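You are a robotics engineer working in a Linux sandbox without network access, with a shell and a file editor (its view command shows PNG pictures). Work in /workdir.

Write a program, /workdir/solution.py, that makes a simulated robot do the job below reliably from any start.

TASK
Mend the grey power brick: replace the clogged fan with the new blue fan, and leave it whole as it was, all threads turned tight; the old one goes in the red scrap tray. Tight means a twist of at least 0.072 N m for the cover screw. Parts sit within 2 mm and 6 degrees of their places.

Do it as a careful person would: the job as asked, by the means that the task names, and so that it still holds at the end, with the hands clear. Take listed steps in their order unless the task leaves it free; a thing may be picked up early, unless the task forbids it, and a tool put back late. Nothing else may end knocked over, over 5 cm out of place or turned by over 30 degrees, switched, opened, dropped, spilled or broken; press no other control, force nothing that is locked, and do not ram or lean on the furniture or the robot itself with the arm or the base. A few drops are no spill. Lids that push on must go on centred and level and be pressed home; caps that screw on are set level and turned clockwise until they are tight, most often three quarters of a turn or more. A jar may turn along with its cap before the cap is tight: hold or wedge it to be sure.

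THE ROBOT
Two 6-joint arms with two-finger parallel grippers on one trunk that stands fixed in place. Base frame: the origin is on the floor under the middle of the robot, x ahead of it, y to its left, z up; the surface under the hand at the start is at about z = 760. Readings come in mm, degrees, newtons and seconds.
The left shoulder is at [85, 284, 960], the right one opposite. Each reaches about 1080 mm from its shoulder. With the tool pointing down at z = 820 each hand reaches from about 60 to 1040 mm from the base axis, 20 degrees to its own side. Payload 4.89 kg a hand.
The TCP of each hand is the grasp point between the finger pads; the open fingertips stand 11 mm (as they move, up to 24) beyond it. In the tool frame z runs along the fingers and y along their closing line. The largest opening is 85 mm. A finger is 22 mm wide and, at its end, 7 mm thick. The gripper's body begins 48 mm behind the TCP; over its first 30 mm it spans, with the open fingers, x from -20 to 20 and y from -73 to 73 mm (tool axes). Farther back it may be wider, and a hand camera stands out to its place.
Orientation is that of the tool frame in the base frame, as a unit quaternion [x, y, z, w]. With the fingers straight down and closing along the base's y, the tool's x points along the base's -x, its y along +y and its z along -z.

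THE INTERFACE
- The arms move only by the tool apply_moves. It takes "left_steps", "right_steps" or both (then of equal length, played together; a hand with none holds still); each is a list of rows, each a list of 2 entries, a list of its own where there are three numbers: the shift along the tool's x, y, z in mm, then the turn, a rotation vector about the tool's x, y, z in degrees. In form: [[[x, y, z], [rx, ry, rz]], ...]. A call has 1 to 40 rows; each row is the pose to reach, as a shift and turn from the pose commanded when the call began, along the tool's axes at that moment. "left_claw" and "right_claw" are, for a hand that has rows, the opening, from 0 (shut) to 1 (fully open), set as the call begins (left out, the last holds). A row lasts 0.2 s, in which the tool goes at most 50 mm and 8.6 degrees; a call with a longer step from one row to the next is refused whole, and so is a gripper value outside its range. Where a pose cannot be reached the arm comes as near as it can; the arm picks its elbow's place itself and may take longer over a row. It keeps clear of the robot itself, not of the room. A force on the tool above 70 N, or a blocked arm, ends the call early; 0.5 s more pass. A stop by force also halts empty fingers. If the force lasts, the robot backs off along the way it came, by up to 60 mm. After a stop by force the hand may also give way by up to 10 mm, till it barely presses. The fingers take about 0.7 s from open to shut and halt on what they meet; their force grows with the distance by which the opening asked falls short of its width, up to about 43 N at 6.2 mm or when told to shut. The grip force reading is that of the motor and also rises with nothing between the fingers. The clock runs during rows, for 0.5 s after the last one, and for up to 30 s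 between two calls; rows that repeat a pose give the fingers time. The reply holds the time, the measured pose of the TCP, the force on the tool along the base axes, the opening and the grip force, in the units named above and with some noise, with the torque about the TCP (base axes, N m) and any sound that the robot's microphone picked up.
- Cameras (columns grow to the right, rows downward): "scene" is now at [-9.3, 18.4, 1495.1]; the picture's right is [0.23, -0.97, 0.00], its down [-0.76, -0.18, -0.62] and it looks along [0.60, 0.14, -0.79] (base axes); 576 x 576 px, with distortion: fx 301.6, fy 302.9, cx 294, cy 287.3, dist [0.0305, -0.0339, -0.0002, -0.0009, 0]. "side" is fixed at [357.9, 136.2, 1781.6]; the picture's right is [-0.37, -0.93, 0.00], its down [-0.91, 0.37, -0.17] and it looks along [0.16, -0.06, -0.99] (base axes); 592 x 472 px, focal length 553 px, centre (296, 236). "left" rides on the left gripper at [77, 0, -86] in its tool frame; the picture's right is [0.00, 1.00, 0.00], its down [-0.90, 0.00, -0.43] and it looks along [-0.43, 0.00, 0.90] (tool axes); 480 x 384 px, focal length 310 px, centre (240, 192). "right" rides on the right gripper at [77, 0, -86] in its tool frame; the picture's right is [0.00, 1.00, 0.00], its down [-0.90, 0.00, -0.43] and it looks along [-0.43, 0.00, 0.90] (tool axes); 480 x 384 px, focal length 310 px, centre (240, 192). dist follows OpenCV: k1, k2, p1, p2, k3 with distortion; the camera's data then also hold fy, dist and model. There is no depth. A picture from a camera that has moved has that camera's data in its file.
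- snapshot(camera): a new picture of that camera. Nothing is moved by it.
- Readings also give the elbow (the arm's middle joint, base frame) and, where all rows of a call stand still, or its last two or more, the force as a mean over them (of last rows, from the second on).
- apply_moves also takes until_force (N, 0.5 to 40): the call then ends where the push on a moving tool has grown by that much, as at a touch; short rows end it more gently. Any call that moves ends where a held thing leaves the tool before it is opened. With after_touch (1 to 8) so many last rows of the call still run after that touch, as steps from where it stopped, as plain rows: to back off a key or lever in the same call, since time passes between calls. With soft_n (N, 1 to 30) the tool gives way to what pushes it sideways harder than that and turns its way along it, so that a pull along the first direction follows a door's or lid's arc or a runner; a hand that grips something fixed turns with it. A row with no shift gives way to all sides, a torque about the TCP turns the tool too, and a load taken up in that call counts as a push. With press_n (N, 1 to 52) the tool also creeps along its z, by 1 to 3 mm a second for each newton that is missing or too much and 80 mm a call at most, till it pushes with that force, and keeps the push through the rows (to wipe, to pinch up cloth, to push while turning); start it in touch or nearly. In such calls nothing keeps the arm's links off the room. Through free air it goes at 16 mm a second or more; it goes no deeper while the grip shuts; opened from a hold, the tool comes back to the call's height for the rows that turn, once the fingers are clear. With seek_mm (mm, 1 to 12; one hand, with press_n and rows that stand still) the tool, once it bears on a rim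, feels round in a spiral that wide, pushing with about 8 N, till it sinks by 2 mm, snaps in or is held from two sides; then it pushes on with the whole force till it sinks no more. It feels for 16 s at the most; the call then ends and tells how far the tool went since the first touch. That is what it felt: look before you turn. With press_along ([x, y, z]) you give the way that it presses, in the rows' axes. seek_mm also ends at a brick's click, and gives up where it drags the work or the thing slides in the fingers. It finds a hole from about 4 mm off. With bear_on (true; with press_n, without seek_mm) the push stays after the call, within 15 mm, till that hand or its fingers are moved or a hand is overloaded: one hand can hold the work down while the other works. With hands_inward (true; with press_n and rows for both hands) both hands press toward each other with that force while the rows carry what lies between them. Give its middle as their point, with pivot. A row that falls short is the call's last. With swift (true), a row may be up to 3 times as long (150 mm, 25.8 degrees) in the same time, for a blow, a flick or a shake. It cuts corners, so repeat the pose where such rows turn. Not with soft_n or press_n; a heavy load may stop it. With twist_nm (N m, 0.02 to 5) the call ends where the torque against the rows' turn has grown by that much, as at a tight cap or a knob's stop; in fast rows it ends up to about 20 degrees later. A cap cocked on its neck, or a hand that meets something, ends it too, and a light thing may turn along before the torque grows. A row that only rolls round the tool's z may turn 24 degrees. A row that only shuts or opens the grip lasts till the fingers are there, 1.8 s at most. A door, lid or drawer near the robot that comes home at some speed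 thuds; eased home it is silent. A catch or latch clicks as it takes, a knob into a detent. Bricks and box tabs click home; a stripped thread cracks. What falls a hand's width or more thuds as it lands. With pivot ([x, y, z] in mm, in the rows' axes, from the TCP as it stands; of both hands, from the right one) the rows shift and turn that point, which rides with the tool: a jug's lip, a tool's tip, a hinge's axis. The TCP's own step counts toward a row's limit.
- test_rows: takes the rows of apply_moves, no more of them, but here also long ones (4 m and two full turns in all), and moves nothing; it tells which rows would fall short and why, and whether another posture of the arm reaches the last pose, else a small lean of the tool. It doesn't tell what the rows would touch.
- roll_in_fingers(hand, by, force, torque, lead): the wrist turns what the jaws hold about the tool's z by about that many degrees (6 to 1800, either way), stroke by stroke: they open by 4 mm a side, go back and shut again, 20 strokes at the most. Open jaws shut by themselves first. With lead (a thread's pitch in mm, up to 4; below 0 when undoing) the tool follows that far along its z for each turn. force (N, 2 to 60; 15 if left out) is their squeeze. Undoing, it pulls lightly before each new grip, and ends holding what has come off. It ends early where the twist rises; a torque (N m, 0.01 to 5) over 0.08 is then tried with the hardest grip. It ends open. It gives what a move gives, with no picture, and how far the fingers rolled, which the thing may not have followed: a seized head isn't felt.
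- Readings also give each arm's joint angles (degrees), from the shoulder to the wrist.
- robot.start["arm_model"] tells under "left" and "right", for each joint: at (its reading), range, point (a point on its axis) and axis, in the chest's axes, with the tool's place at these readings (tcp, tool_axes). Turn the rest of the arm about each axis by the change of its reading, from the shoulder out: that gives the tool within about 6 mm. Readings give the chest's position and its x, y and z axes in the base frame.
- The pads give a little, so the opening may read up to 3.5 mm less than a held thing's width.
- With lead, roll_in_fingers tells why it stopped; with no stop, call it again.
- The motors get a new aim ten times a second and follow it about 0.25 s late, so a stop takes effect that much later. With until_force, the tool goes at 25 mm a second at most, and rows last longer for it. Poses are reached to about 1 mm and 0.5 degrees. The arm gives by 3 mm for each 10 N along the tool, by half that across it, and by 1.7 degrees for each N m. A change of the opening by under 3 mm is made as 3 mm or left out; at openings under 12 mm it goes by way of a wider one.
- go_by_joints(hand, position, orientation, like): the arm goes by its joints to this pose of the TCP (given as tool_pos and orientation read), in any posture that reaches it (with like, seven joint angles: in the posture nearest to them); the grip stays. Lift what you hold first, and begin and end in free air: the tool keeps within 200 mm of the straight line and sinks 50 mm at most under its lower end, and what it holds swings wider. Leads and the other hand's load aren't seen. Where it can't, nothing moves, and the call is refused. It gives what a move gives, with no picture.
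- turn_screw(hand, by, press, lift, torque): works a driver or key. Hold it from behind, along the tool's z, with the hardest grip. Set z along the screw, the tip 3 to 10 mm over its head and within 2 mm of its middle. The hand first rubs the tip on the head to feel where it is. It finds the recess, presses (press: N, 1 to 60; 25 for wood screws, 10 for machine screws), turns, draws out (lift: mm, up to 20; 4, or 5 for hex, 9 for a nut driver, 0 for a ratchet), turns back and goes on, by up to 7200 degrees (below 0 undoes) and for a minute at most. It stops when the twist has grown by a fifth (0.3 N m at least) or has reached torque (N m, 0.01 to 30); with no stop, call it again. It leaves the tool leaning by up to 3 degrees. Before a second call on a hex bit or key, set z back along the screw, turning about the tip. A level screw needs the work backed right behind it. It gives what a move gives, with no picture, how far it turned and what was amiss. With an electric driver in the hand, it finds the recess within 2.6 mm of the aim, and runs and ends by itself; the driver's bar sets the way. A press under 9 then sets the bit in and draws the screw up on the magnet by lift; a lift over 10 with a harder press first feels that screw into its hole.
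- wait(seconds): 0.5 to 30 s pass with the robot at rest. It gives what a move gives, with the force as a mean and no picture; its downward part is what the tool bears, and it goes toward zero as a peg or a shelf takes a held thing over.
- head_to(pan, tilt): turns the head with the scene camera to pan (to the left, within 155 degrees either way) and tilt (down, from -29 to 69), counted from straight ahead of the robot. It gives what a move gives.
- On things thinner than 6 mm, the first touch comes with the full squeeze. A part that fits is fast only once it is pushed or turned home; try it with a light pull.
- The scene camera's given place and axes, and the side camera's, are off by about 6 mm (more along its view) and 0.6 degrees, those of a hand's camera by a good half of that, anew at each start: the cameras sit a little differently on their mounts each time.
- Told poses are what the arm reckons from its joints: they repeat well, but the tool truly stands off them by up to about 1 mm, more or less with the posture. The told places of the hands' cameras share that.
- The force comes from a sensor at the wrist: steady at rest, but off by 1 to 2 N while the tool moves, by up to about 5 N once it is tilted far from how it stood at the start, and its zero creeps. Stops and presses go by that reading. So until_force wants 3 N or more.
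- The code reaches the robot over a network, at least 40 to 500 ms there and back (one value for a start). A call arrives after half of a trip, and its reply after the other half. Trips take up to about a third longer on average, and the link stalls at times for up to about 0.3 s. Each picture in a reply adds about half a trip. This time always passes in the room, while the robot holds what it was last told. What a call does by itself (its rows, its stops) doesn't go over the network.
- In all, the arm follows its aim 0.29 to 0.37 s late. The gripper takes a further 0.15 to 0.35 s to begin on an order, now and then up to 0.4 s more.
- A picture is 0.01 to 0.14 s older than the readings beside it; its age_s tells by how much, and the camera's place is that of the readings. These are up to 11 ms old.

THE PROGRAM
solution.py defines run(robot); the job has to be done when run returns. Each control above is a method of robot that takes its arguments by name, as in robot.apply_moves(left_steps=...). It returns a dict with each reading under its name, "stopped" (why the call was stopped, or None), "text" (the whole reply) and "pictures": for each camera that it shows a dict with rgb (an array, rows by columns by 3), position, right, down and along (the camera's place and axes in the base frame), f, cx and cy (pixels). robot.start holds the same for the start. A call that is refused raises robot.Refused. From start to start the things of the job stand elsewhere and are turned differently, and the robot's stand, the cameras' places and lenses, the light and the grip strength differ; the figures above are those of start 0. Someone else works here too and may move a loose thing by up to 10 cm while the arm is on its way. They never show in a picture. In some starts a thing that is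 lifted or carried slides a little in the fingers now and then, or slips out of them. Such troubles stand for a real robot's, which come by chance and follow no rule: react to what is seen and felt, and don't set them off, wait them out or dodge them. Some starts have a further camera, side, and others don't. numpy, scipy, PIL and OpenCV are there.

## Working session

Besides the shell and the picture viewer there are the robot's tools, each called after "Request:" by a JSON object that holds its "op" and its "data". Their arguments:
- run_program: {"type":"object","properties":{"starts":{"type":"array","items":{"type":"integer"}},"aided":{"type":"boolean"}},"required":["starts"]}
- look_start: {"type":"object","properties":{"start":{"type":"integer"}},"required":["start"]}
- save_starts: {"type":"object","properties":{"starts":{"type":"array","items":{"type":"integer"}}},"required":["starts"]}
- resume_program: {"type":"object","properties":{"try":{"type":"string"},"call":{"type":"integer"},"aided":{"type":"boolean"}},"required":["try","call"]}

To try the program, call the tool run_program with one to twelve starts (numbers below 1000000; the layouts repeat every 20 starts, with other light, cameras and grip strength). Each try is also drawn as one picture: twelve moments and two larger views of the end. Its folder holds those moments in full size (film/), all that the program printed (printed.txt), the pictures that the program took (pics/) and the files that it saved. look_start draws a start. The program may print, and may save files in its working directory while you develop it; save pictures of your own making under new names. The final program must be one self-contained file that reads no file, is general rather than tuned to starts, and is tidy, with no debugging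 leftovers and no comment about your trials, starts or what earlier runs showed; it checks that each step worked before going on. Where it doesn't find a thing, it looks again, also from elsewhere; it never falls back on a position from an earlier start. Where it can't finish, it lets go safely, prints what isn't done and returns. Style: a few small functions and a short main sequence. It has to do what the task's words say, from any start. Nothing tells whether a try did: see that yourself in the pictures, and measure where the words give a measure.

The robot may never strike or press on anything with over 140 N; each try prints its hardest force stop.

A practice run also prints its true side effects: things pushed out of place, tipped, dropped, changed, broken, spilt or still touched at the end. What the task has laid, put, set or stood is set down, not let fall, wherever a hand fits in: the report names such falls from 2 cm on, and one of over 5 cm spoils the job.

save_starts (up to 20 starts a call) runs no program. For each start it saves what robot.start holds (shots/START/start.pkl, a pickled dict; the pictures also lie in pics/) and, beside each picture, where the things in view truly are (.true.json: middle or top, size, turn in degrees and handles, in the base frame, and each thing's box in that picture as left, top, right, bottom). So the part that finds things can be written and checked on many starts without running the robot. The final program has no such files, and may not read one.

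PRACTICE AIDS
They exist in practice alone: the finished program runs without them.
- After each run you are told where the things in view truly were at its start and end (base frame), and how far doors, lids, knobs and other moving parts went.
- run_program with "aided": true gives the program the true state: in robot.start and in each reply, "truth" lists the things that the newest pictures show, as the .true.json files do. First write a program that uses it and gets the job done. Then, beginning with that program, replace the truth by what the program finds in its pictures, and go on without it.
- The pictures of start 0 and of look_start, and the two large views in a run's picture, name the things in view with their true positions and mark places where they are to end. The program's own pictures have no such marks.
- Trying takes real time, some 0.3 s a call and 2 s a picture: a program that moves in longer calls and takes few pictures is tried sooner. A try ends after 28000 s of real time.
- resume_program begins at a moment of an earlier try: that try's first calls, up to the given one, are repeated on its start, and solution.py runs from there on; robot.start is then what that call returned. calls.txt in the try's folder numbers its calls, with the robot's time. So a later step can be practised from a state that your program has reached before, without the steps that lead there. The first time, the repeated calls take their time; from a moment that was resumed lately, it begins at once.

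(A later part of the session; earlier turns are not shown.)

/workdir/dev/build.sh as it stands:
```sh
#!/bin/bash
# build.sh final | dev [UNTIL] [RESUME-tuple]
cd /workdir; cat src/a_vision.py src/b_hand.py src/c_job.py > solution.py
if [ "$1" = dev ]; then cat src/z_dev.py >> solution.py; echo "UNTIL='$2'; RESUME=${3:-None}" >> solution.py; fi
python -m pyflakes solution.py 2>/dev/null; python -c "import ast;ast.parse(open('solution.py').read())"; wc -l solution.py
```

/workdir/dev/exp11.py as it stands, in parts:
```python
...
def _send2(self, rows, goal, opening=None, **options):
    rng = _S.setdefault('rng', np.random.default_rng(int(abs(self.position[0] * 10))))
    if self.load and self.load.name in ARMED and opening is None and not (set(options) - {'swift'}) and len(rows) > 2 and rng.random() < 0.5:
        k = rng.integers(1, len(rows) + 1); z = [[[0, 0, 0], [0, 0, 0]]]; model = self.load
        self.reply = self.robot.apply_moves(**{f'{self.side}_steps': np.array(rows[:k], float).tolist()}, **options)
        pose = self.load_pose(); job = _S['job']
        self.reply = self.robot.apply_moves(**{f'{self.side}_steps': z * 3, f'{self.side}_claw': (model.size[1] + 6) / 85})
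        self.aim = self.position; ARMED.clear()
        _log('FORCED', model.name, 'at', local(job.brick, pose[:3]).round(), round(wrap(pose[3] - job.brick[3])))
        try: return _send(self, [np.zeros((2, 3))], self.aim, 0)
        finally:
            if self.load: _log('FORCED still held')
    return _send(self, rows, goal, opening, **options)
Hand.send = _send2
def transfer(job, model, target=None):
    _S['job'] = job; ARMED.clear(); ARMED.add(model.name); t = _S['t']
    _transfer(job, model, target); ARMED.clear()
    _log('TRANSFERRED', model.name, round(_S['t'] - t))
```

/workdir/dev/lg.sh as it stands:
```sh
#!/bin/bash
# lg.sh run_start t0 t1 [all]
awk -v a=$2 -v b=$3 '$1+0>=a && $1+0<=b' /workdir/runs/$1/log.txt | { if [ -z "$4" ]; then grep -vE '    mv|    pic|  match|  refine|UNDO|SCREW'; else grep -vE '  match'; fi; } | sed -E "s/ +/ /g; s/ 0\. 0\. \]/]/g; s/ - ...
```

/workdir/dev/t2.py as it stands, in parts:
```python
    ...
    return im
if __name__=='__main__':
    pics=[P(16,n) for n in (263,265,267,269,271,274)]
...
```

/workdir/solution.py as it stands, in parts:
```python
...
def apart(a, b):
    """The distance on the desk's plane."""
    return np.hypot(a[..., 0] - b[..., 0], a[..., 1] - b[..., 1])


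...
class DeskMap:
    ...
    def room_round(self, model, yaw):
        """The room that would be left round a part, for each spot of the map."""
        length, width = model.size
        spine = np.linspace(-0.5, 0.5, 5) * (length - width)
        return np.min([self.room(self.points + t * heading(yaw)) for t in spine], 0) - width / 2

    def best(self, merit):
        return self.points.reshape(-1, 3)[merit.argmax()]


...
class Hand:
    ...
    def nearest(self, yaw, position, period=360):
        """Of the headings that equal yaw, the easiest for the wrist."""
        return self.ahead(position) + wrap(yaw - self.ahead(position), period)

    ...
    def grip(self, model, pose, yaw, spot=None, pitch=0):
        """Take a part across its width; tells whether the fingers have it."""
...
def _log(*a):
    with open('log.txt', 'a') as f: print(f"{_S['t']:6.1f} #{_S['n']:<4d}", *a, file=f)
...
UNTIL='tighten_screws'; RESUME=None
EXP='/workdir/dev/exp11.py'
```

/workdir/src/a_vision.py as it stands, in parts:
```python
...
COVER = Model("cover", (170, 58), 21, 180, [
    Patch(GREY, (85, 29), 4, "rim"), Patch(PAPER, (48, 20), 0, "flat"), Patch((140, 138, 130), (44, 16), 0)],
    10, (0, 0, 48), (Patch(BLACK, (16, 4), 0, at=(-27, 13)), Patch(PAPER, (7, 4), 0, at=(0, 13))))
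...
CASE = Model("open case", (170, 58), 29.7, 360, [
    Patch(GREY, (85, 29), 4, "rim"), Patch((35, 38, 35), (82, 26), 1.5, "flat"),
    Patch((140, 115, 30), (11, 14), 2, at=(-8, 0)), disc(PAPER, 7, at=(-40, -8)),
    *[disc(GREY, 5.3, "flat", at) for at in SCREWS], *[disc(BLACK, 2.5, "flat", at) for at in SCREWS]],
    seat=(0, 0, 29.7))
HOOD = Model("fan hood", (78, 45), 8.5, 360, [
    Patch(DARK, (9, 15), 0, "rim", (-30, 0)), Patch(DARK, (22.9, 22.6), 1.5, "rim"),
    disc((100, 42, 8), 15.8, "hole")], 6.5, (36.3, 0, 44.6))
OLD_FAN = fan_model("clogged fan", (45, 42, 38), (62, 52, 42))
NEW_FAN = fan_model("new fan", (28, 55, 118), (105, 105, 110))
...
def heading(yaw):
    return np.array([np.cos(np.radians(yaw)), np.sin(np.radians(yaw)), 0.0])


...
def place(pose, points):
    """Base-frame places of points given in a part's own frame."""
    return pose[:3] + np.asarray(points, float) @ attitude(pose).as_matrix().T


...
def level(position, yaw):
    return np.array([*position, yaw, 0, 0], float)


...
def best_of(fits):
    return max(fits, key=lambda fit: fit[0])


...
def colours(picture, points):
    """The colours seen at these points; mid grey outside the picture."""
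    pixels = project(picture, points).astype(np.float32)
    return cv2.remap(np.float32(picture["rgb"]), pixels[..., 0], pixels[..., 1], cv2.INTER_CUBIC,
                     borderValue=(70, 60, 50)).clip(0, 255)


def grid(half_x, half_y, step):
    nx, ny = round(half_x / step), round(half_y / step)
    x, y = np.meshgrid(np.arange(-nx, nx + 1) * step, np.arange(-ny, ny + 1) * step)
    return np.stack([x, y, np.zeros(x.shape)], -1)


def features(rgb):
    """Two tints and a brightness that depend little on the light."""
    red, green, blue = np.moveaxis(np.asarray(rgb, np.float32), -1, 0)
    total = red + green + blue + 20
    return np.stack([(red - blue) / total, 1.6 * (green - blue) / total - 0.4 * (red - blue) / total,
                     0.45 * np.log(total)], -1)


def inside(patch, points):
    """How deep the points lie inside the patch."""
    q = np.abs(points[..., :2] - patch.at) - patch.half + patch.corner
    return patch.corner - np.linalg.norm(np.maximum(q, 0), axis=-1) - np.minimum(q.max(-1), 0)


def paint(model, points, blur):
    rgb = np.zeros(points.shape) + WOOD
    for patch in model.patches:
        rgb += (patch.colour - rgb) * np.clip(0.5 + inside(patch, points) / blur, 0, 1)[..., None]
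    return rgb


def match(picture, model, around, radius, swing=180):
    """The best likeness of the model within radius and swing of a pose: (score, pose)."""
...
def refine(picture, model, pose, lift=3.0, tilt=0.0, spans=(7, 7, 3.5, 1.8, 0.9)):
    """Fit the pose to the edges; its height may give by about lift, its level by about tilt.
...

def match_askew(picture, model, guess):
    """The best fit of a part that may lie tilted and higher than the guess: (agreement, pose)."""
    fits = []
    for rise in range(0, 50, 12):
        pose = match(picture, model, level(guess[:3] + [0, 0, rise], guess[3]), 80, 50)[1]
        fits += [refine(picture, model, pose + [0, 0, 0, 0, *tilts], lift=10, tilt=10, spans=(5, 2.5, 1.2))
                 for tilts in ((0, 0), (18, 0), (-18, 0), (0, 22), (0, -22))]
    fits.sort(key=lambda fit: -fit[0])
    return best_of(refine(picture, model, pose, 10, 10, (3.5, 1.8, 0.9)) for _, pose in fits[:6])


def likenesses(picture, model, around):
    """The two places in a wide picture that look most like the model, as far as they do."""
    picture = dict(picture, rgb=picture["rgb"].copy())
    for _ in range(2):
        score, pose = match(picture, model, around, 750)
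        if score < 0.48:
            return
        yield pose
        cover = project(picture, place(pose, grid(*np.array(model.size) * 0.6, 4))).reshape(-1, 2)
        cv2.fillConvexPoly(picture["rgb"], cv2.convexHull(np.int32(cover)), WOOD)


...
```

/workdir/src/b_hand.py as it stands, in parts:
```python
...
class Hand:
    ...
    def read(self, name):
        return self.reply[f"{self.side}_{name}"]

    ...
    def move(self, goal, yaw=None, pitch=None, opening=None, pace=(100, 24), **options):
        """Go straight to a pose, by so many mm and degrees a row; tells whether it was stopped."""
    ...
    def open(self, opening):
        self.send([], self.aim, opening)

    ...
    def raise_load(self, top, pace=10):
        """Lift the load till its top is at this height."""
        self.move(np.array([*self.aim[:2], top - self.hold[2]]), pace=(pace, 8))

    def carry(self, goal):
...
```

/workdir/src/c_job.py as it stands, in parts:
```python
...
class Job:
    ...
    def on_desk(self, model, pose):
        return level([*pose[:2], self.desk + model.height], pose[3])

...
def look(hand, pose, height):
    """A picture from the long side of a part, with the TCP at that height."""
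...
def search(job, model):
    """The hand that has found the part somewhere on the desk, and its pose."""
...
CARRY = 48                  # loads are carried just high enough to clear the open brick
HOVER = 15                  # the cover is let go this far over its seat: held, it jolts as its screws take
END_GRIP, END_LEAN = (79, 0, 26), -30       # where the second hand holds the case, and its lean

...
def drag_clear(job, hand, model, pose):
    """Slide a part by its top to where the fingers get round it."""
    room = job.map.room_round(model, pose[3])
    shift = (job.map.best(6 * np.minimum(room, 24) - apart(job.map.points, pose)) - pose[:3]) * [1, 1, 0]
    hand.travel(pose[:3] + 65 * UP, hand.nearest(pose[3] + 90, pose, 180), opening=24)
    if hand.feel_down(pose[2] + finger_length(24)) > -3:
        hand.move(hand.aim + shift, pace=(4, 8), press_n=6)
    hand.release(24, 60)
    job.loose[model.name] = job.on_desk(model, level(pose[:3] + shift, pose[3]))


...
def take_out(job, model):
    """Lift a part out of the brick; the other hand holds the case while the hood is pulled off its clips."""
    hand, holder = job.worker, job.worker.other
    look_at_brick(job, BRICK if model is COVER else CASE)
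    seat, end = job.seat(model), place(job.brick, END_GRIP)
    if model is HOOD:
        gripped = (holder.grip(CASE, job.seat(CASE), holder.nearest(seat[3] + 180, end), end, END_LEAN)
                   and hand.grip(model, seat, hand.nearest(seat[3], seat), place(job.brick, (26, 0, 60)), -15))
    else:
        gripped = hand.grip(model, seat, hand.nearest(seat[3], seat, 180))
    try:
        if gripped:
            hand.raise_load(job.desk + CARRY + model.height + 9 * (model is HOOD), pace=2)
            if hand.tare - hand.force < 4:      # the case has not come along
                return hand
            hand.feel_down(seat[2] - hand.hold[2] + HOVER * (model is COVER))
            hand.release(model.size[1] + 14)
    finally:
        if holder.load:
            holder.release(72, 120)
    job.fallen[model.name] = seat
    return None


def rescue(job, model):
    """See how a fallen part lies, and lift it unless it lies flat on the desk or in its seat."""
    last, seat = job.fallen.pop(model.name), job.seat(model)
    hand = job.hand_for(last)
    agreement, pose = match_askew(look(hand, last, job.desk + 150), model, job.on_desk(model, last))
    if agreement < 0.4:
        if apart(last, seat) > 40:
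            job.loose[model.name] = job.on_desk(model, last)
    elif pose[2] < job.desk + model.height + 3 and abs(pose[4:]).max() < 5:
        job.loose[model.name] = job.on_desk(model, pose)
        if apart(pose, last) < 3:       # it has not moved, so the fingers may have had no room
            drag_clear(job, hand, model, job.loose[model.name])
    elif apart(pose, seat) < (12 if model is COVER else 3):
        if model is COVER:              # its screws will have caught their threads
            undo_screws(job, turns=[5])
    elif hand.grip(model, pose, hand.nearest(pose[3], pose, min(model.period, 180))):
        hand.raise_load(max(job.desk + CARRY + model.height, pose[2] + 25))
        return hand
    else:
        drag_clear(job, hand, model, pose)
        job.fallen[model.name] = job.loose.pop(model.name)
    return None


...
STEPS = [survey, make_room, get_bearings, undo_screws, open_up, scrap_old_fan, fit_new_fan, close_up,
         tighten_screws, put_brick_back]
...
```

View /workdir/dev/a.png

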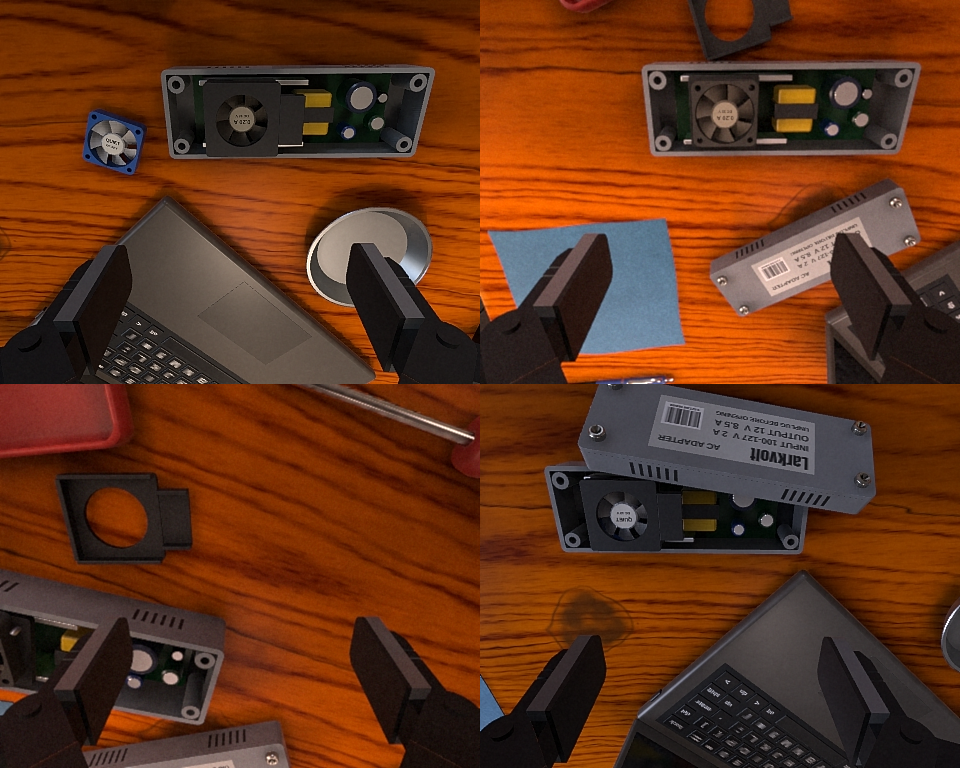

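```bash
cd /workdir && ls runs/064_start9/pics | sed -n 1,6p; ls runs/064_start9/pics | grep 383; cat runs/064_start9/pics/383_left.json | head -c 700; echo; for f in runs/06[0-4]_*/log.txt runs/05[0-9]_*/log.txt; do grep -H "match_askew" $f | head -7; done | sed -E "s/ +/ /g; s/runs\///; s/\/log.txt://; s/match_askew//; s/ 0\. 0\. \]/]/" | cut -c1-150 | grep -v "^064_start0 [45]"; grep -l "match_askew" dev/*.py
```

```text
000_left.json
000_left.png
000_right.json
000_right.png
000_scene.json
000_scene.png
383_left.json
383_left.png
{"position": [621.2, 59.1, 994.8], "right": [0.7668, 0.6419, -0.0045], "down": [0.5812, -0.6911, 0.4297], "along": [0.2727, -0.3321, -0.903], "f": 310.0, "cx": 240.0, "cy": 192.0, "age_s": 0.089}
060_start104 705.1 #316  (cover [773.43 198.07 780.92 259.23]) -> (0.98 [776.52 197.74 781.08 259.77 -0.04 -0.19])
060_start115 551.2 #259  (cover [679.67 -59.46 781.02 279.67]) -> (0.99 [679.61 -59.32 780.93 279.26 0.06 -0.37])
061_start212 291.9 #141  (cover [781.83 150.08 780.62 219.45]) -> (1.00 [782.07 150.07 807.59 219.18 -0.1 0.1 ])
061_start222 672.7 #319  (cover [859.41 280.23 781.02 328.43]) -> (0.98 [859.4 280.43 780.78 328.31 0.06 -0.93])
064_start0 347.8 #165  (fan hood [732.27 189.03 768.42 223.72]) -> (0.57 [682.73 116.31 785.66 284.22 10.22 9.62])
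064_start0 369.5 #175  (fan hood [611.09 95.18 768.42 284.22]) -> (0.54 [669.69 103.08 785.48 295.04 1.56 -7.41])
064_start0 391.2 #185  (fan hood [615.09 83.18 768.42 295.04]) -> (0.57 [671.31 100.81 782.75 286.93 -7.72 -8.26])
064_start1 315.3 #161  (cover [600.27 -98.23 781.82 226.85]) -> (0.97 [600.05 -98.23 808.88 226.48 -0.09 0.4 ])
064_start1 408.1 #215  (cover [598.78 -99.38 781.82 226.86]) -> (0.99 [ 598.91 -100.1 808.66 226.91 -0.13 0.36])
064_start1 546.8 #291  (fan hood [ 573.2 -128.03 769.32 226.96]) -> (0.47 [ 566.92 -167.21 751.61 223.12 13.52 -8.33])
064_start1 569.8 #303  (fan hood [ 533.42 -238.28 769.32 223.12]) -> (0.40 [ 534.11 -190.14 833.72 228.01 -4.58 0.99])
064_start1 592.6 #313  (fan hood [ 505.42 -218.28 769.32 228.01]) -> (0.33 [ 527.83 -188.29 793.47 251.14 39.36 14.54])
064_start10 385.7 #181  (clogged fan [585.92 22.41 770.02 199.35]) -> (0.72 [535.59 5.65 770.23 179.52 -0.17 0.16])
064_start10 441.2 #215  (new fan [777.27 272.45 770.02 -29.48]) -> (0.89 [779.42 273.44 772.5 -33.75 0.05 -1.66])
064_start13 392.7 #192  (clogged fan [739.46 38.69 769.82 260.86]) -> (0.38 [817.07 -15.38 835.38 279.92 -5.05 -7.05])
064_start13 420.4 #209  (clogged fan [739.87 38.56 769.82 260.97]) -> (0.36 [831.26 -21.74 818.53 268.78 -29.26 4.02])
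064_start13 448.2 #226  (clogged fan [740.27 38.63 769.82 261.08]) -> (0.38 [828.7 -19.56 824.89 269.43 -11.02 -19.46])
064_start13 475.8 #243  (clogged fan [740.64 38.27 769.82 261.23]) -> (0.37 [836.27 -26.19 815.41 270.52 1.07 6.38])
064_start13 505.5 #260  (clogged fan [741.19 38.41 769.82 261.39]) -> (0.38 [828.55 -18.87 826.17 267.17 -12.26 1.03])
064_start13 533.7 #277  (clogged fan [741.46 38.32 769.82 261.47]) -> (0.40 [830.92 -19.26 824.42 270.55 -25.21 -13.47])
064_start15 296.8 #145  (cover [639.87 46.61 780.82 240.79]) -> (0.99 [663.37 39.36 781.04 214.1 -0.05 -0.27])
064_start2 436.6 #207  (clogged fan [721.1 64.84 769.02 -92.1]) -> (0.72 [794.43 -21.45 769.85 -62.76 0.48 0.22])
064_start2 498.5 #249  (clogged fan [ 771.25 -166.02 769.02 -12.39]) -> (0.67 [ 771.56 -166.41 782.14 -11.88 4.38 -5.83])
064_start2 521.3 #259  (clogged fan [ 862.66 -180.76 769.02 -11.88]) -> (0.75 [ 773.35 -162.4 773.84 -12.05 -0.03 -0.18])
064_start3 504.5 #214  (new fan [697.62 96.42 769.62 281.41]) -> (0.80 [705.98 89.95 773.28 290.79 -0.59 -0.43])
064_start3 585.9 #256  (fan hood [721.66 241.85 768.12 279.69]) -> (0.79 [723. 241.86 766.36 277.83 -2.62 3.12])
064_start3 680.5 #302  (cover [730.29 57.38 780.62 267.47]) -> (0.94 [723.75 58.22 786.85 265.26 -2.54 11.04])
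064_start5 322.0 #144  (cover [688.85 73.77 780.72 214.64]) -> (0.98 [689.24 72.99 807.91 214.81 0.01 0.18])
064_start5 471.5 #221  (fan hood [652.01 -89.13 768.22 214.54]) -> (0.85 [656.92 -92.37 765.5 212.82 -2.65 3.23])
064_start5 520.6 #246  (clogged fan [660.11 50.12 769.72 215.06]) -> (0.35 [649.83 -31.98 835.5 223.92 13.48 -12.54])
064_start5 581.8 #281  (new fan [448.93 18.95 769.72 225.59]) -> (0.79 [449.51 20.53 772.93 225.78 0.11 -0.57])
064_start5 653.2 #323  (fan hood [654.14 -89.88 768.22 215.37]) -> (0.82 [646.24 -90.51 767.17 204.03 -4.85 1.88])
064_start5 715.8 #359  (cover [757.72 217.9 780.72 184.85]) -> (0.99 [758.13 206.52 780.73 189.43 -0.03 0.01])
064_start7 332.2 #144  (cover [705.5 125.11 780.62 230.23]) -> (0.97 [705.57 125.04 807.64 230.31 0.08 -0.45])
064_start7 486.3 #220  (fan hood [679.5 98.53 768.12 230.46]) -> (0.38 [673.9 92.29 824.67 244.99 -0.24 53.5 ])
064_start7 604.5 #277  (new fan [582.12 -4.82 769.62 -5.38]) -> (0.87 [580.17 -4.98 771.7 -3.97 0.28 0.54])
064_start7 680.2 #320  (fan hood [854.61 224.72 768.12 200.61]) -> (0.75 [855.5 224.52 764.27 199.86 -0.6 3.26])
064_start9 337.2 #144  (cover [633.34 8.93 780.52 219.83]) -> (0.99 [633.31 8.75 807.69 219.69 -0.12 -0.21])
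064_start9 559.8 #255  (new fan [456.42 -26.91 769.52 257.47]) -> (0.79 [458.7 -32.41 772.24 278.98 -0.42 -0.54])
064_start9 615.7 #289  (fan hood [ 652.71 -122.34 768.02 220.04]) -> (0.75 [ 653.24 -121.25 764.31 221.25 -4.02 -0.75])
064_start9 701.4 #335  (cover [646.29 29.37 780.52 219.76]) -> (0.45 [639.82 62.41 769.84 211.01 -0.29 1.76])
050_start10 575.9 #306  (cover [681.81 160.64 780.92 307.13]) -> (1.00 [675.65 132.69 780.95 321.61 0.05 0.08])
050_start10 589.6 #314  (cover [675.41 132.74 780.92 321.63]) -> (0.97 [675.65 132.91 780.49 321.62 -0.12 -0.51])
050_start10 603.6 #322  (cover [675.55 132.94 780.92 321.65]) -> (0.98 [675.49 132.75 780.82 321.64 0. -1.04])
050_start10 616.7 #330  (cover [675.59 133.17 780.92 321.64]) -> (0.98 [675.74 132.74 780.49 321.64 -0.08 -0.34])
050_start10 630.1 #338  (cover [675.49 132.82 780.92 321.61]) -> (0.97 [675.57 132.54 780.41 321.59 -0.06 -0.4 ])
050_start10 643.3 #346  (cover [675.62 133.12 780.92 321.68]) -> (0.98 [675.83 132.45 780.77 321.64 -0.09 -0.27])
050_start121221.3 #624  (cover [785.11 129.64 781.52 557.15]) -> (0.97 [813.77 116.18 808.19 608.76 0.21 -0.22])
050_start121429.0 #736  (cover [814.13 116.37 781.52 608.19]) -> (0.24 [828.61 176.25 782.07 559.92 -20.63 -27.69])
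050_start14 793.0 #459  (cover [657.95 35.73 780.92 403.97]) -> (0.94 [685.48 6.17 810.95 379.59 1.01 2.17])
050_start14 862.2 #501  (cover [856.21 233.87 780.92 713.29]) -> (0.99 [855.91 250.18 781.73 722.61 -0.04 -1.31])
050_start14 886.6 #517  (cover [849.65 276.89 780.92 738.54]) -> (0.94 [842.33 291.46 781.81 748.08 -0.24 -1.62])
050_start14 911.3 #533  (cover [825.32 312.36 780.92 763.77]) -> (0.95 [811.37 323.09 781.71 774.23 -0.22 -1.6 ])
050_start14 934.5 #549  (cover [786.41 334.42 780.92 790.49]) -> (0.86 [767.43 337.67 780.55 802.67 0.37 -0.12])
050_start16 701.7 #368  (cover [749.79 89.38 780.72 292.1]) -> (0.98 [725.21 83.04 808.07 330.12 0.24 -0.35])
051_start14 431.6 #237  (cover [705.82 50.28 780.82 222.51]) -> (0.99 [704.92 47.32 808.05 223.84 -0.06 0.07])
058_start1 320.3 #161  (cover [600.81 -96.22 781.72 227.22]) -> (0.98 [600.77 -96.62 808.64 227. 0.01 0.4 ])
```

```bash
cd /workdir && cat > dev/ask.py <<'E'
"""offline test of match_askew on all rescue pictures: python dev/ask.py RUNGLOB..."""
import sys, re, glob, json, time
from multiprocessing import Pool
exec(open('/workdir/src/a_vision.py').read())
from PIL import Image
np.set_printoptions(precision=0, suppress=True, linewidth=200)
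M = {m.name: m for m in (COVER, HOOD, OLD_FAN, NEW_FAN)}
def load(f):
    d = {k: np.array(v) if isinstance(v, list) else v for k, v in json.load(open(f[:-4] + '.json')).items()}
    d['rgb'] = np.array(Image.open(f).convert('RGB')); return d
def cases(globs):
    out = []
    for g in globs:
        for f in sorted(glob.glob(f'/workdir/runs/{g}/log.txt')):
            pic = None; seen = []
            for l in open(f):
                if '    pic ' in l: pic = l.split()[-1]
                m = re.search(r'match_askew \(([a-z ]+) \[(.*?)\]\).*-> \((\S+) \[(.*?)\]', l)
                if m:
                    guess = np.array(m[2].split(), float)
                    if any(n == m[1] and np.abs(p - guess).max() < 3 for n, p in seen): continue
                    seen.append((m[1], guess)); out.append((f[:-7] + 'pics/' + pic, m[1], guess, float(m[3]), np.array(m[4].split(), float)))
    return out
def tint(pic, model, pose):
    points = grid(*np.array(model.size) / 2, 2); points = points[None, inside(model.patches[0], points) > 1]
    d = features(colours(pic, place(pose, points))) - features(paint(model, points, 1))
    return np.linalg.norm(d[..., :2].mean((0, 1)))
def one(c):
    cv2.setNumThreads(1); f, name, guess, a0, p0 = c; pic = load(f); t = time.process_time()
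    a, p = match_askew(pic, M[name], guess)
    same = np.abs(p - p0).max() < 5
    return f"{f[14:-4].replace('/pics/', ' ').replace('_start', '/')} {name[-7:]} {a0:.2f}->{a:.2f} tint {tint(pic, M[name], p):.2f} {time.process_time() - t:.0f}s " + ('' if same else f'{p0} {p}'), same and a0 > 0.65 and a > 0.65
if __name__ == '__main__':
    with Pool() as pool: r = pool.map(one, cases(sys.argv[1:]))
    print(*[t for t, ok in r if not ok], sep='\n'); print('same:', ' '.join(t.split(None, 2)[2].replace(' tint ', '/')[:-1] for t, ok in r if ok))
E
python - <<'E'
s=open('/workdir/src/a_vision.py').read()
old=s[s.index("def match_askew"):s.index("def likenesses")]
new='''def match_askew(picture, model, guess):
    """The best fit of a part that may lie tilted and higher than the guess: (agreement, pose)."""
    fits = []
    for rise in range(0, 50, 12):
        raised = level(guess[:3] + [0, 0, rise], guess[3])
        fits += [refine(picture, model, pose + [0, 0, 0, 0, *tilts], lift=10, tilt=10, spans=(5, 2.5, 1.2))
                 for pose in (raised, match(picture, model, raised, 80, 50)[1])
                 for tilts in ((0, 0), (18, 0), (-18, 0), (0, 22), (0, -22))]
    fits.sort(key=lambda fit: -fit[0])
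    return best_of(refine(picture, model, pose, 10, 10, (3.5, 1.8, 0.9)) for _, pose in fits[:6])


'''
open('/workdir/src/a_vision.py','w').write(s.replace(old,new))
E
nproc; time python dev/ask.py '064_*' '06[01]_*'
```

```text
2
064/0 201_left an hood 0.57->0.65 tint 0.64 2s [683. 116. 786. 284.  10.  10.] [682. 115. 784. 197.  11. -10.]
064/0 212_left an hood 0.54->0.53 tint 0.63 2s [670. 103. 785. 295.   2.  -7.] [673. 104. 777. 299.  11.  -1.]
064/0 223_left an hood 0.57->0.55 tint 0.63 2s 
064/0 234_left an hood 0.55->0.54 tint 0.63 2s 
064/0 256_left an hood 0.55->0.54 tint 0.63 2s 
064/0 300_left an hood 0.55->0.47 tint 0.63 2s [672.  99. 783. 292.  -4.  -8.] [677. 104. 771. 299.  11.   1.]
064/0 310_left an hood 0.59->0.60 tint 0.62 2s 
064/1 336_left an hood 0.47->0.51 tint 0.16 2s [ 567. -167.  752.  223.   14.   -8.] [ 568. -124.  805.  220.  -23.    8.]
064/1 348_left an hood 0.40->0.40 tint 0.25 2s [ 534. -190.  834.  228.   -5.    1.] [ 531. -236.  774.  223.    6.   -4.]
064/1 359_left an hood 0.33->0.39 tint 0.13 2s [ 528. -188.  793.  251.   39.   15.] [ 513. -185.  835.  227.   -6.   42.]
064/13 228_left ged fan 0.38->0.44 tint 0.05 2s [817. -15. 835. 280.  -5.  -7.] [734.  38. 824. 266.  14.  15.]
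064/2 291_right ged fan 0.67->0.67 tint 0.22 2s [ 772. -166.  782.  -12.    4.   -6.] [ 772. -159.  780.  -12.    3.   -5.]
064/2 302_right ged fan 0.75->0.75 tint 0.20 2s [ 773. -162.  774.  -12.   -0.   -0.] [ 774. -156.  773.  -12.    0.   -0.]
064/5 289_left ged fan 0.35->0.62 tint 0.01 2s [650. -32. 836. 224.  13. -13.] [660.  51. 796. 219.  11.  28.]
064/7 261_left an hood 0.38->0.41 tint 0.03 2s [674.  92. 825. 245.  -0.  54.] [680. 100. 804. 229.  -2.  35.]
064/9 383_left cover 0.45->0.47 tint 0.06 2s 
same: cover 0.97->0.97/0.07 2s ged fan 0.72->0.73/0.01 2s new fan 0.89->0.90/0.04 1s cover 0.99->0.99/0.01 2s ged fan 0.72->0.72/0.20 2s new fan 0.80->0.81/0.05 1s an hood 0.79->0.78/0.03 2s cover 0.94->0.94/0.02 2s cover 0.98->0.97/0.01 2s an hood 0.85->0.84/0.02 2s new fan 0.79->0.78/0.03 1s cover 0.99->0.98/0.01 2s cover 0.97->0.97/0.02 2s new fan 0.87->0.87/0.04 1s an hood 0.75->0.75/0.04 2s cover 0.99->0.99/0.05 2s new fan 0.79->0.80/0.04 2s an hood 0.75->0.75/0.05 2s cover 0.98->0.99/0.04 2s cover 0.99->0.99/0.02 2s cover 1.00->0.99/0.04 2s cover 0.98->0.99/0.03 2s
real	0m37.541s
user	1m11.613s
sys	0m0.144s
```

```bash
cd /workdir && python - <<'E'
s=open('src/a_vision.py').read()
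old=s[s.index("def match_askew"):s.index("def likenesses")]
new='''def has_tint(picture, model, pose):
    """Tell whether what lies at the pose has the part's colour."""
    points = grid(*np.array(model.size) / 2, 2)
    points = points[None, inside(model.patches[0], points) > 1]
    difference = features(colours(picture, place(pose, points))) - features(paint(model, points, 1))
    return np.linalg.norm(difference[..., :2].mean((0, 1))) < 0.12


def match_askew(picture, model, guess):
    """The pose of a part that may lie tilted and higher than the guess, or None."""
    fits = []
    for rise in range(0, 50, 12):
        pose = match(picture, model, level(guess[:3] + [0, 0, rise], guess[3]), 80, 50)[1]
        fits += [refine(picture, model, pose + [0, 0, 0, 0, *tilts], lift=10, tilt=10, spans=(5, 2.5, 1.2))
                 for tilts in ((0, 0), (18, 0), (-18, 0), (0, 22), (0, -22))]
    fits.sort(key=lambda fit: -fit[0])
    agreement, pose = best_of(refine(picture, model, pose, 10, 10, (3.5, 1.8, 0.9)) for _, pose in fits[:6])
    return pose if agreement > 0.6 and has_tint(picture, model, pose) else None


'''
open('src/a_vision.py','w').write(s.replace(old,new))

s=open('src/b_hand.py').read()
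s=s.replace('''        """Lift the load till its top is at this height."""
        self.move(np.array([*self.aim[:2], top - self.hold[2]]), pace=(pace, 8))
''','''        """Lift the load till its top is at this height; tells whether it got there."""
        return not self.move(np.array([*self.aim[:2], top - self.hold[2]]), pace=(pace, 8))
''')
open('src/b_hand.py','w').write(s)

s=open('src/c_job.py').read()
s=s.replace('''            hand.raise_load(job.desk + CARRY + model.height + 9 * (model is HOOD), pace=2)
            if hand.tare - hand.force < 4:      # the case has not come along
''','''            risen = hand.raise_load(job.desk + CARRY + model.height + 9 * (model is HOOD), pace=2)
            if risen and hand.tare - hand.force < 4:      # the case has not come along
''')
s=s.replace('''    agreement, pose = match_askew(look(hand, last, job.desk + 150), model, job.on_desk(model, last))
    if agreement < 0.4:
''','''    for aside in (0, 55, -55):
        guess = job.on_desk(model, last + [*aside * heading(last[3] + 90), 0, 0, 0])
        if (pose := match_askew(look(hand, guess, job.desk + 150), model, guess)) is not None:
            break
    if pose is None:
''')
open('src/c_job.py','w').write(s)

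s=open('dev/exp11.py').read()
s=s.replace('''        try: return _send(self, [np.zeros((2, 3))], self.aim, 0)
        finally:
            if self.load: _log('FORCED still held')
''','''        _send(self, [np.zeros((2, 3))], self.aim, 0)
        _log('FORCED still held'); return self.move(goal, pace=(2, 8))
''')
open('dev/exp11.py','w').write(s)
E
cat > dev/exp12.py <<'E'
def close_up(job):
    job.loose.pop(HOOD.name, None); job.loose.pop(COVER.name, None)
    job.fallen[COVER.name] = np.array([646.29, 29.37, 829.48, 219.76, 0., 0.])
    transfer(job, COVER, CASE)
STEPS[7] = close_up
E
dev/build.sh dev tighten_screws "('064_start9','close_up')"; echo "EXP='/workdir/dev/exp12.py'" >> solution.py; sed -n 330,336p runs/064_start9/calls.txt | cut -c1-150
```

```text
1251 solution.py
330 689.0 s snapshot
331 692.5 s apply_moves
332 695.4 s apply_moves
333 697.9 s apply_moves
334 701.4 s apply_moves
335 701.7 s snapshot
336 706.7 s apply_moves
```

Request:
{"op": "resume_program", "data": {"try": "064_start9", "call": 333, "aided": true}}

```text
start 9: the program ran to its end; ended at 1340 s after 402 calls; force stops 0; side effects: none; picture: runs/065_start9/film.png
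truly, at the start (base frame, mm): grey power brick middle [634.0, 10.0, 777.0], turned -141.0 degrees; new blue fan middle [456.0, -27.0, 765.0], turned -103.0 degrees; brick cover middle [634.0, 10.0, 797.0], turned -141.0 degrees; cover screw middle [681.0, 73.0, 799.0], turned -141.0 degrees; cover screw middle [706.0, 42.0, 799.0], turned -141.0 degrees; scrap top [404.0, -150.0, 764.0], turned -101.0 degrees; cleaning cloth middle [553.0, -343.0, 761.0], its own corners [[540.0, -229.0, 761.0], [442.0, -352.0, 761.0], [563.0, -452.0, 761.0], [661.0, -330.0, 761.0]], 100% lying open; laptop lid middle [878.0, -237.0, 881.0], turned to 108.1 degrees (shut 0.0, open 125.0); pen middle [647.0, -435.0, 765.0], turned -127.0 degrees; stapler arm middle [749.0, -454.0, 801.0], turned to -0.0 degrees (shut 0.0, open 9.0); laptop power button middle [726.0, -161.0, 769.0], slid to -0.0 (shut 0.0, open 2.0); stapler middle [750.0, -452.0, 776.0], turned -123.0 degrees; red scrap tray middle [404.0, -150.0, 771.0], turned -101.0 degrees; cross screwdriver middle [593.0, 139.0, 775.0], turned -104.0 degrees; laptop middle [885.0, -92.0, 768.0], turned 177.0 degrees
truly, at the end (base frame, mm): grey power brick middle [636.0, 1.0, 777.0], turned -147.0 degrees; new blue fan middle [606.0, -18.0, 795.0], turned -147.0 degrees; brick cover middle [469.0, 2.0, 789.0], turned -149.0 degrees; air hood middle [613.0, -14.0, 799.0], turned -147.0 degrees; cover screw middle [534.0, 43.0, 768.0], turned 31.0 degrees; cover screw middle [532.0, 45.0, 808.0], turned 30.0 degrees; clogged fan middle [405.0, -149.0, 769.0], turned 168.0 degrees; scrap top [404.0, -150.0, 764.0], turned -101.0 degrees; cleaning cloth middle [553.0, -343.0, 761.0], its own corners [[540.0, -229.0,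 761.0], [442.0, -352.0, 761.0], [563.0, -452.0, 761.0], [661.0, -330.0, 761.0]], 100% lying open; red scrap tray middle [404.0, -150.0, 771.0], turned -101.0 degrees; pen middle [647.0, -435.0, 765.0], turned -127.0 degrees; stapler arm middle [749.0, -454.0, 801.0], turned to -0.0 degrees (shut 0.0, open 9.0); laptop lid middle [878.0, -237.0, 881.0], turned to 108.1 degrees (shut 0.0, open 125.0); stapler middle [750.0, -452.0, 776.0], turned -123.0 degrees; kitchen scale tare button middle [438.0, -827.0, 719.0], slid to -0.0 (shut 0.0, open 2.0)
truly, parts that move: laptop lid turns from 0 (shut) to 125 (open) degrees: 108.1 at the start, 108.1 to 108.1 on the way, 108.1 at the end; stapler arm turns from 0 (shut) to 9 (open) degrees: -0 at the start, -0 to -0 on the way, -0 at the end; laptop power button slides from 0 (shut) to 2 (open) mm: -0 at the start, -0 to -0 on the way, -0 at the end; blower rotor turns from 0 (shut) to 360 (open) degrees: -0 at the start, -0 to -0 on the way, -0 at the end; kitchen scale tare button slides from 0 (shut) to 2 (open) mm: -0 at the start, -0 to -0 on the way, -0 at the end
resume (104.40000000000009, '/workdir/runs/064_start9/log.txt')
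FAILED in close_up 1336.0 Trouble('the cover is not to be seen')
```

```bash
cd /workdir && W=170 dev/lg.sh 065_start9 0 2000 all| grep -E "pic|askew|grip |rescue|drag|put_|FORCED|take_out|undo|feel" | head -24; python - <<'E'
from PIL import Image
import re
L=[l for l in open('runs/065_start9/log.txt')]
ps=[];p=None
for l in L:
    if '    pic ' in l: p=l.split()[-1]
    if 'match_askew' in l: ps.append(p)
im=Image.new('RGB',(960,768))
for i,f in enumerate(ps[:4]): im.paste(Image.open('runs/065_start9/pics/'+f).convert('RGB'),((i%2)*480,(i//2)*384))
im.save('dev/a.png'); print(ps)
E
```

```text
 702.5 #3 pic left 385_left.png
 706.1 #5 pic left 387_left.png
 709.8 #7 pic left 389_left.png
 723.4 #11 grip (left cover [629.09 66.99 792.52 211. -0.07 46.99] 31.00) -> False
 728.2 #13 feel_down (left 816.40) -> 25.10
 738.4 #15 drag_clear (left cover [629.09 66.99 792.52 211. -0.07 46.99]) -> None
 738.4 #15 rescue (cover) -> None
 740.8 #17 pic left 400_left.png
 744.2 #19 pic left 402_left.png
 748.1 #21 pic left 404_left.png
 748.1 #21 rescue (cover) -> None
 755.0 #25 pic left 408_left.png
 757.2 #27 pic left 410_left.png
 760.0 #29 pic left 412_left.png
 762.4 #31 pic left 414_left.png
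 767.5 #33 pic left 416_left.png
 770.0 #35 pic left 418_left.png
 782.7 #41 pic right 425_right.png
 785.3 #43 pic right 427_right.png
 796.0 #50 pic left 434_left.png
 802.5 #52 pic left 436_left.png
 804.9 #54 pic left 438_left.png
 819.8 #60 pic right 445_right.png
 822.2 #62 pic right 447_right.png
['385_left.png', '387_left.png', '389_left.png', '400_left.png', '402_left.png', '404_left.png']
```

View /workdir/dev/a.png

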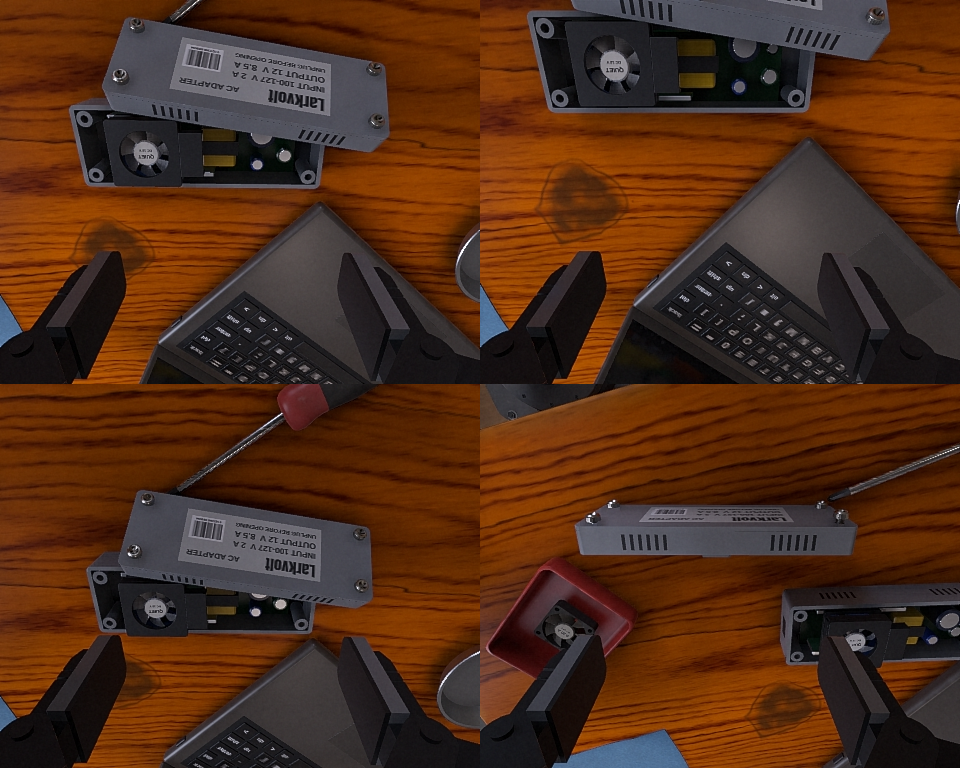

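```bash
cd /workdir && python - <<'E'
s=open('src/c_job.py').read()
s=s.replace('''    """Slide a part by its top to where the fingers get round it."""
    room = job.map.room_round(model, pose[3])
    shift = (job.map.best(6 * np.minimum(room, 24) - apart(job.map.points, pose)) - pose[:3]) * [1, 1, 0]
''','''    """Slide a part by its top, down from what it leans on or else to where the fingers get round it."""
    room = job.map.room_round(model, pose[3])
    shift = (job.map.best(6 * np.minimum(room, 24) - apart(job.map.points, pose)) - pose[:3]) * [1, 1, 0]
    if abs(pose[5]) > STEEP:
        shift = 45 * heading(pose[3] - np.copysign(90, pose[5]))
''')
s=s.replace('''    elif hand.grip(model, pose, hand.nearest(pose[3], pose, min(model.period, 180))):
''','''    elif abs(pose[5]) < STEEP and hand.grip(model, pose, hand.nearest(pose[3], pose, 180)):
''')
s=s.replace('''END_GRIP, END_LEAN =''','''STEEP = 22                  # a part that is rolled farther tips over between the fingers
END_GRIP, END_LEAN =''',1)
open('src/c_job.py','w').write(s)
E
dev/build.sh dev tighten_screws "('064_start9','close_up')"; echo "EXP='/workdir/dev/exp12.py'" >> solution.py
```

```text
1254 solution.py
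```

Request:
{"op": "resume_program", "data": {"try": "064_start9", "call": 333, "aided": true}}

```text
start 9: the program ran to its end; ended at 896 s after 85 calls; force stops 0; side effects: none; picture: runs/066_start9/film.png
truly, at the start (base frame, mm): grey power brick middle [634.0, 10.0, 777.0], turned -141.0 degrees; new blue fan middle [456.0, -27.0, 765.0], turned -103.0 degrees; brick cover middle [634.0, 10.0, 797.0], turned -141.0 degrees; cover screw middle [681.0, 73.0, 799.0], turned -141.0 degrees; cover screw middle [706.0, 42.0, 799.0], turned -141.0 degrees; scrap top [404.0, -150.0, 764.0], turned -101.0 degrees; cleaning cloth middle [553.0, -343.0, 761.0], its own corners [[540.0, -229.0, 761.0], [442.0, -352.0, 761.0], [563.0, -452.0, 761.0], [661.0, -330.0, 761.0]], 100% lying open; laptop lid middle [878.0, -237.0, 881.0], turned to 108.1 degrees (shut 0.0, open 125.0); pen middle [647.0, -435.0, 765.0], turned -127.0 degrees; stapler arm middle [749.0, -454.0, 801.0], turned to -0.0 degrees (shut 0.0, open 9.0); laptop power button middle [726.0, -161.0, 769.0], slid to -0.0 (shut 0.0, open 2.0); stapler middle [750.0, -452.0, 776.0], turned -123.0 degrees; red scrap tray middle [404.0, -150.0, 771.0], turned -101.0 degrees; cross screwdriver middle [593.0, 139.0, 775.0], turned -104.0 degrees; laptop middle [885.0, -92.0, 768.0], turned 177.0 degrees
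truly, at the end (base frame, mm): grey power brick middle [632.0, 6.0, 777.0], turned -140.0 degrees; new blue fan middle [606.0, -16.0, 795.0], turned -140.0 degrees; brick cover middle [634.0, 59.0, 784.0], turned -154.0 degrees; air hood middle [611.0, -11.0, 799.0], turned -140.0 degrees; cover screw middle [695.0, 107.0, 772.0], turned 26.0 degrees; cover screw middle [709.0, 79.0, 796.0], turned 55.0 degrees; cover screw middle [558.0, 42.0, 772.0], turned 55.0 degrees; cover screw middle [572.0, 13.0, 796.0], turned 55.0 degrees; clogged fan middle [405.0, -149.0, 769.0], turned 168.0 degrees; scrap top [404.0, -150.0, 764.0], turned -101.0 degrees; cross screwdriver middle [592.0, 139.0, 775.0], turned -112.0 degrees; laptop power button middle [726.0, -161.0, 769.0], slid to -0.0 (shut 0.0, open 2.0); parts dish middle [902.0, 103.0, 770.0], turned -135.0 degrees; red scrap tray middle [404.0, -150.0, 771.0], turned -101.0 degrees; kitchen scale tare button middle [438.0, -827.0, 719.0], slid to -0.0 (shut 0.0, open 2.0); laptop middle [885.0, -92.0, 768.0], turned 177.0 degrees
truly, parts that move: laptop lid turns from 0 (shut) to 125 (open) degrees: 108.1 at the start, 108.1 to 108.1 on the way, 108.1 at the end; stapler arm turns from 0 (shut) to 9 (open) degrees: -0 at the start, -0 to -0 on the way, -0 at the end; laptop power button slides from 0 (shut) to 2 (open) mm: -0 at the start, -0 to -0 on the way, -0 at the end; kitchen scale tare button slides from 0 (shut) to 2 (open) mm: -0 at the start, -0 to -0 on the way, -0 at the end
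resume (104.40000000000009, '/workdir/runs/064_start9/log.txt')
FAILED in close_up 892.0 Trouble('the cover could not be put in place')
```

```bash
cd /workdir && W=170 dev/lg.sh 066_start9 708 745 all| grep -E "mv|grip |drag|feel" | head -16; grep drag_clear runs/066_start9/log.txt | sed -E 's/ +/ /g' | cut -c1-110 | head -6
```

```text
 710.1 #6 mv l 3 {swift: 1} [625.3, 54.1, 908.4] j7 -28.5 F [0.0, 1.0, -1.3] Tz 0.02 op 85.2 gf 0.0 
 715.8 #8 mv l 3 {swift: 1, claw: 0.282} [628.9, 66.8, 857.3] j7 -38.6 F [0.8, 1.3, -0.5] Tz 0.02 op 24.0 gf 0.2 
 718.4 #9 mv l 7 {until_force: 8} [629.3, 66.7, 826.7] j7 -38.7 F [0.9, 0.9, -1.3] Tz 0.01 op 24.0 gf 0.0 STOP 7  force on the tool changed by as much as was asked; the c
 718.4 #9 feel_down (left 816.51) -> 10.19
 721.8 #10 mv l 12 {press_n: 6} [605.9, 105.6, 794.5] j7 -41.2 F [0.8, 0.6, -0.9] Tz 0.03 op 24.0 gf 0.2 
 723.5 #11 mv l 4 {claw: 0.282} [605.8, 105.7, 853.7] j7 -41.4 F [0.6, 0.5, -1.7] Tz 0.0 op 24.0 gf 0.0 
 723.5 #11 drag_clear (left cover [628.99 66.88 792.63 210.98 -0.09 47.03]) -> None
 726.1 #12 mv l 3 {swift: 1, claw: 1.0} [617.3, 85.2, 909.6] j7 -39.7 F [0.3, 1.1, -1.5] Tz 0.0 op 85.2 gf 0.1 
 730.9 #14 mv l 3 {swift: 1, claw: 0.282} [629.1, 65.1, 855.8] j7 -42.0 F [0.5, 1.1, -0.4] Tz 0.01 op 23.5 gf 0.1 
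 733.2 #15 mv l 7 {until_force: 8} [630.2, 65.3, 823.8] j7 -42.2 F [-0.6, 1.4, 3.8] Tz 0.01 op 23.5 gf 0.6 
 735.0 #16 mv l 12 {until_force: 4} [630.3, 65.4, 823.8] j7 -42.2 F [-0.2, 1.7, 0.3] Tz 0.01 op 23.5 gf 0.1 STOP 4  force on the tool changed by as much as was asked; the
 735.0 #16 feel_down (left 815.34) -> 8.46
 738.4 #17 mv l 12 {press_n: 6} [609.1, 105.6, 793.0] j7 -44.8 F [0.6, 1.1, -0.7] Tz 0.0 op 23.5 gf 0.1 
 740.1 #18 mv l 4 {claw: 0.282} [608.3, 105.1, 853.0] j7 -44.8 F [0.6, 1.2, -0.7] Tz 0.0 op 23.5 gf 0.1 
 740.1 #18 drag_clear (left cover [629.75 65.53 791.46 207.53 -0.18 37.11]) -> None
 742.5 #19 mv l 3 {swift: 1, claw: 1.0} [619.7, 85.1, 909.5] j7 -43.4 F [0.5, 1.1, -1.5] Tz 0.0 op 85.2 gf 0.0 
 723.5 #11 drag_clear (left cover [628.99 66.88 792.63 210.98 -0.09 47.03]) -> None
 740.1 #18 drag_clear (left cover [629.75 65.53 791.46 207.53 -0.18 37.11]) -> None
 754.6 #24 drag_clear (left cover [630.23 65.32 791.34 207.31 -0.12 37.26]) -> None
 770.2 #31 drag_clear (left cover [630.16 65.49 791.45 207.18 -0.13 36.93]) -> None
 786.2 #38 drag_clear (left cover [630.32 65.27 791.39 206.97 -0.1 37.13]) -> None
 801.8 #45 drag_clear (left cover [630.63 65.38 791.59 206.71 -0.12 37.14]) -> None
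```

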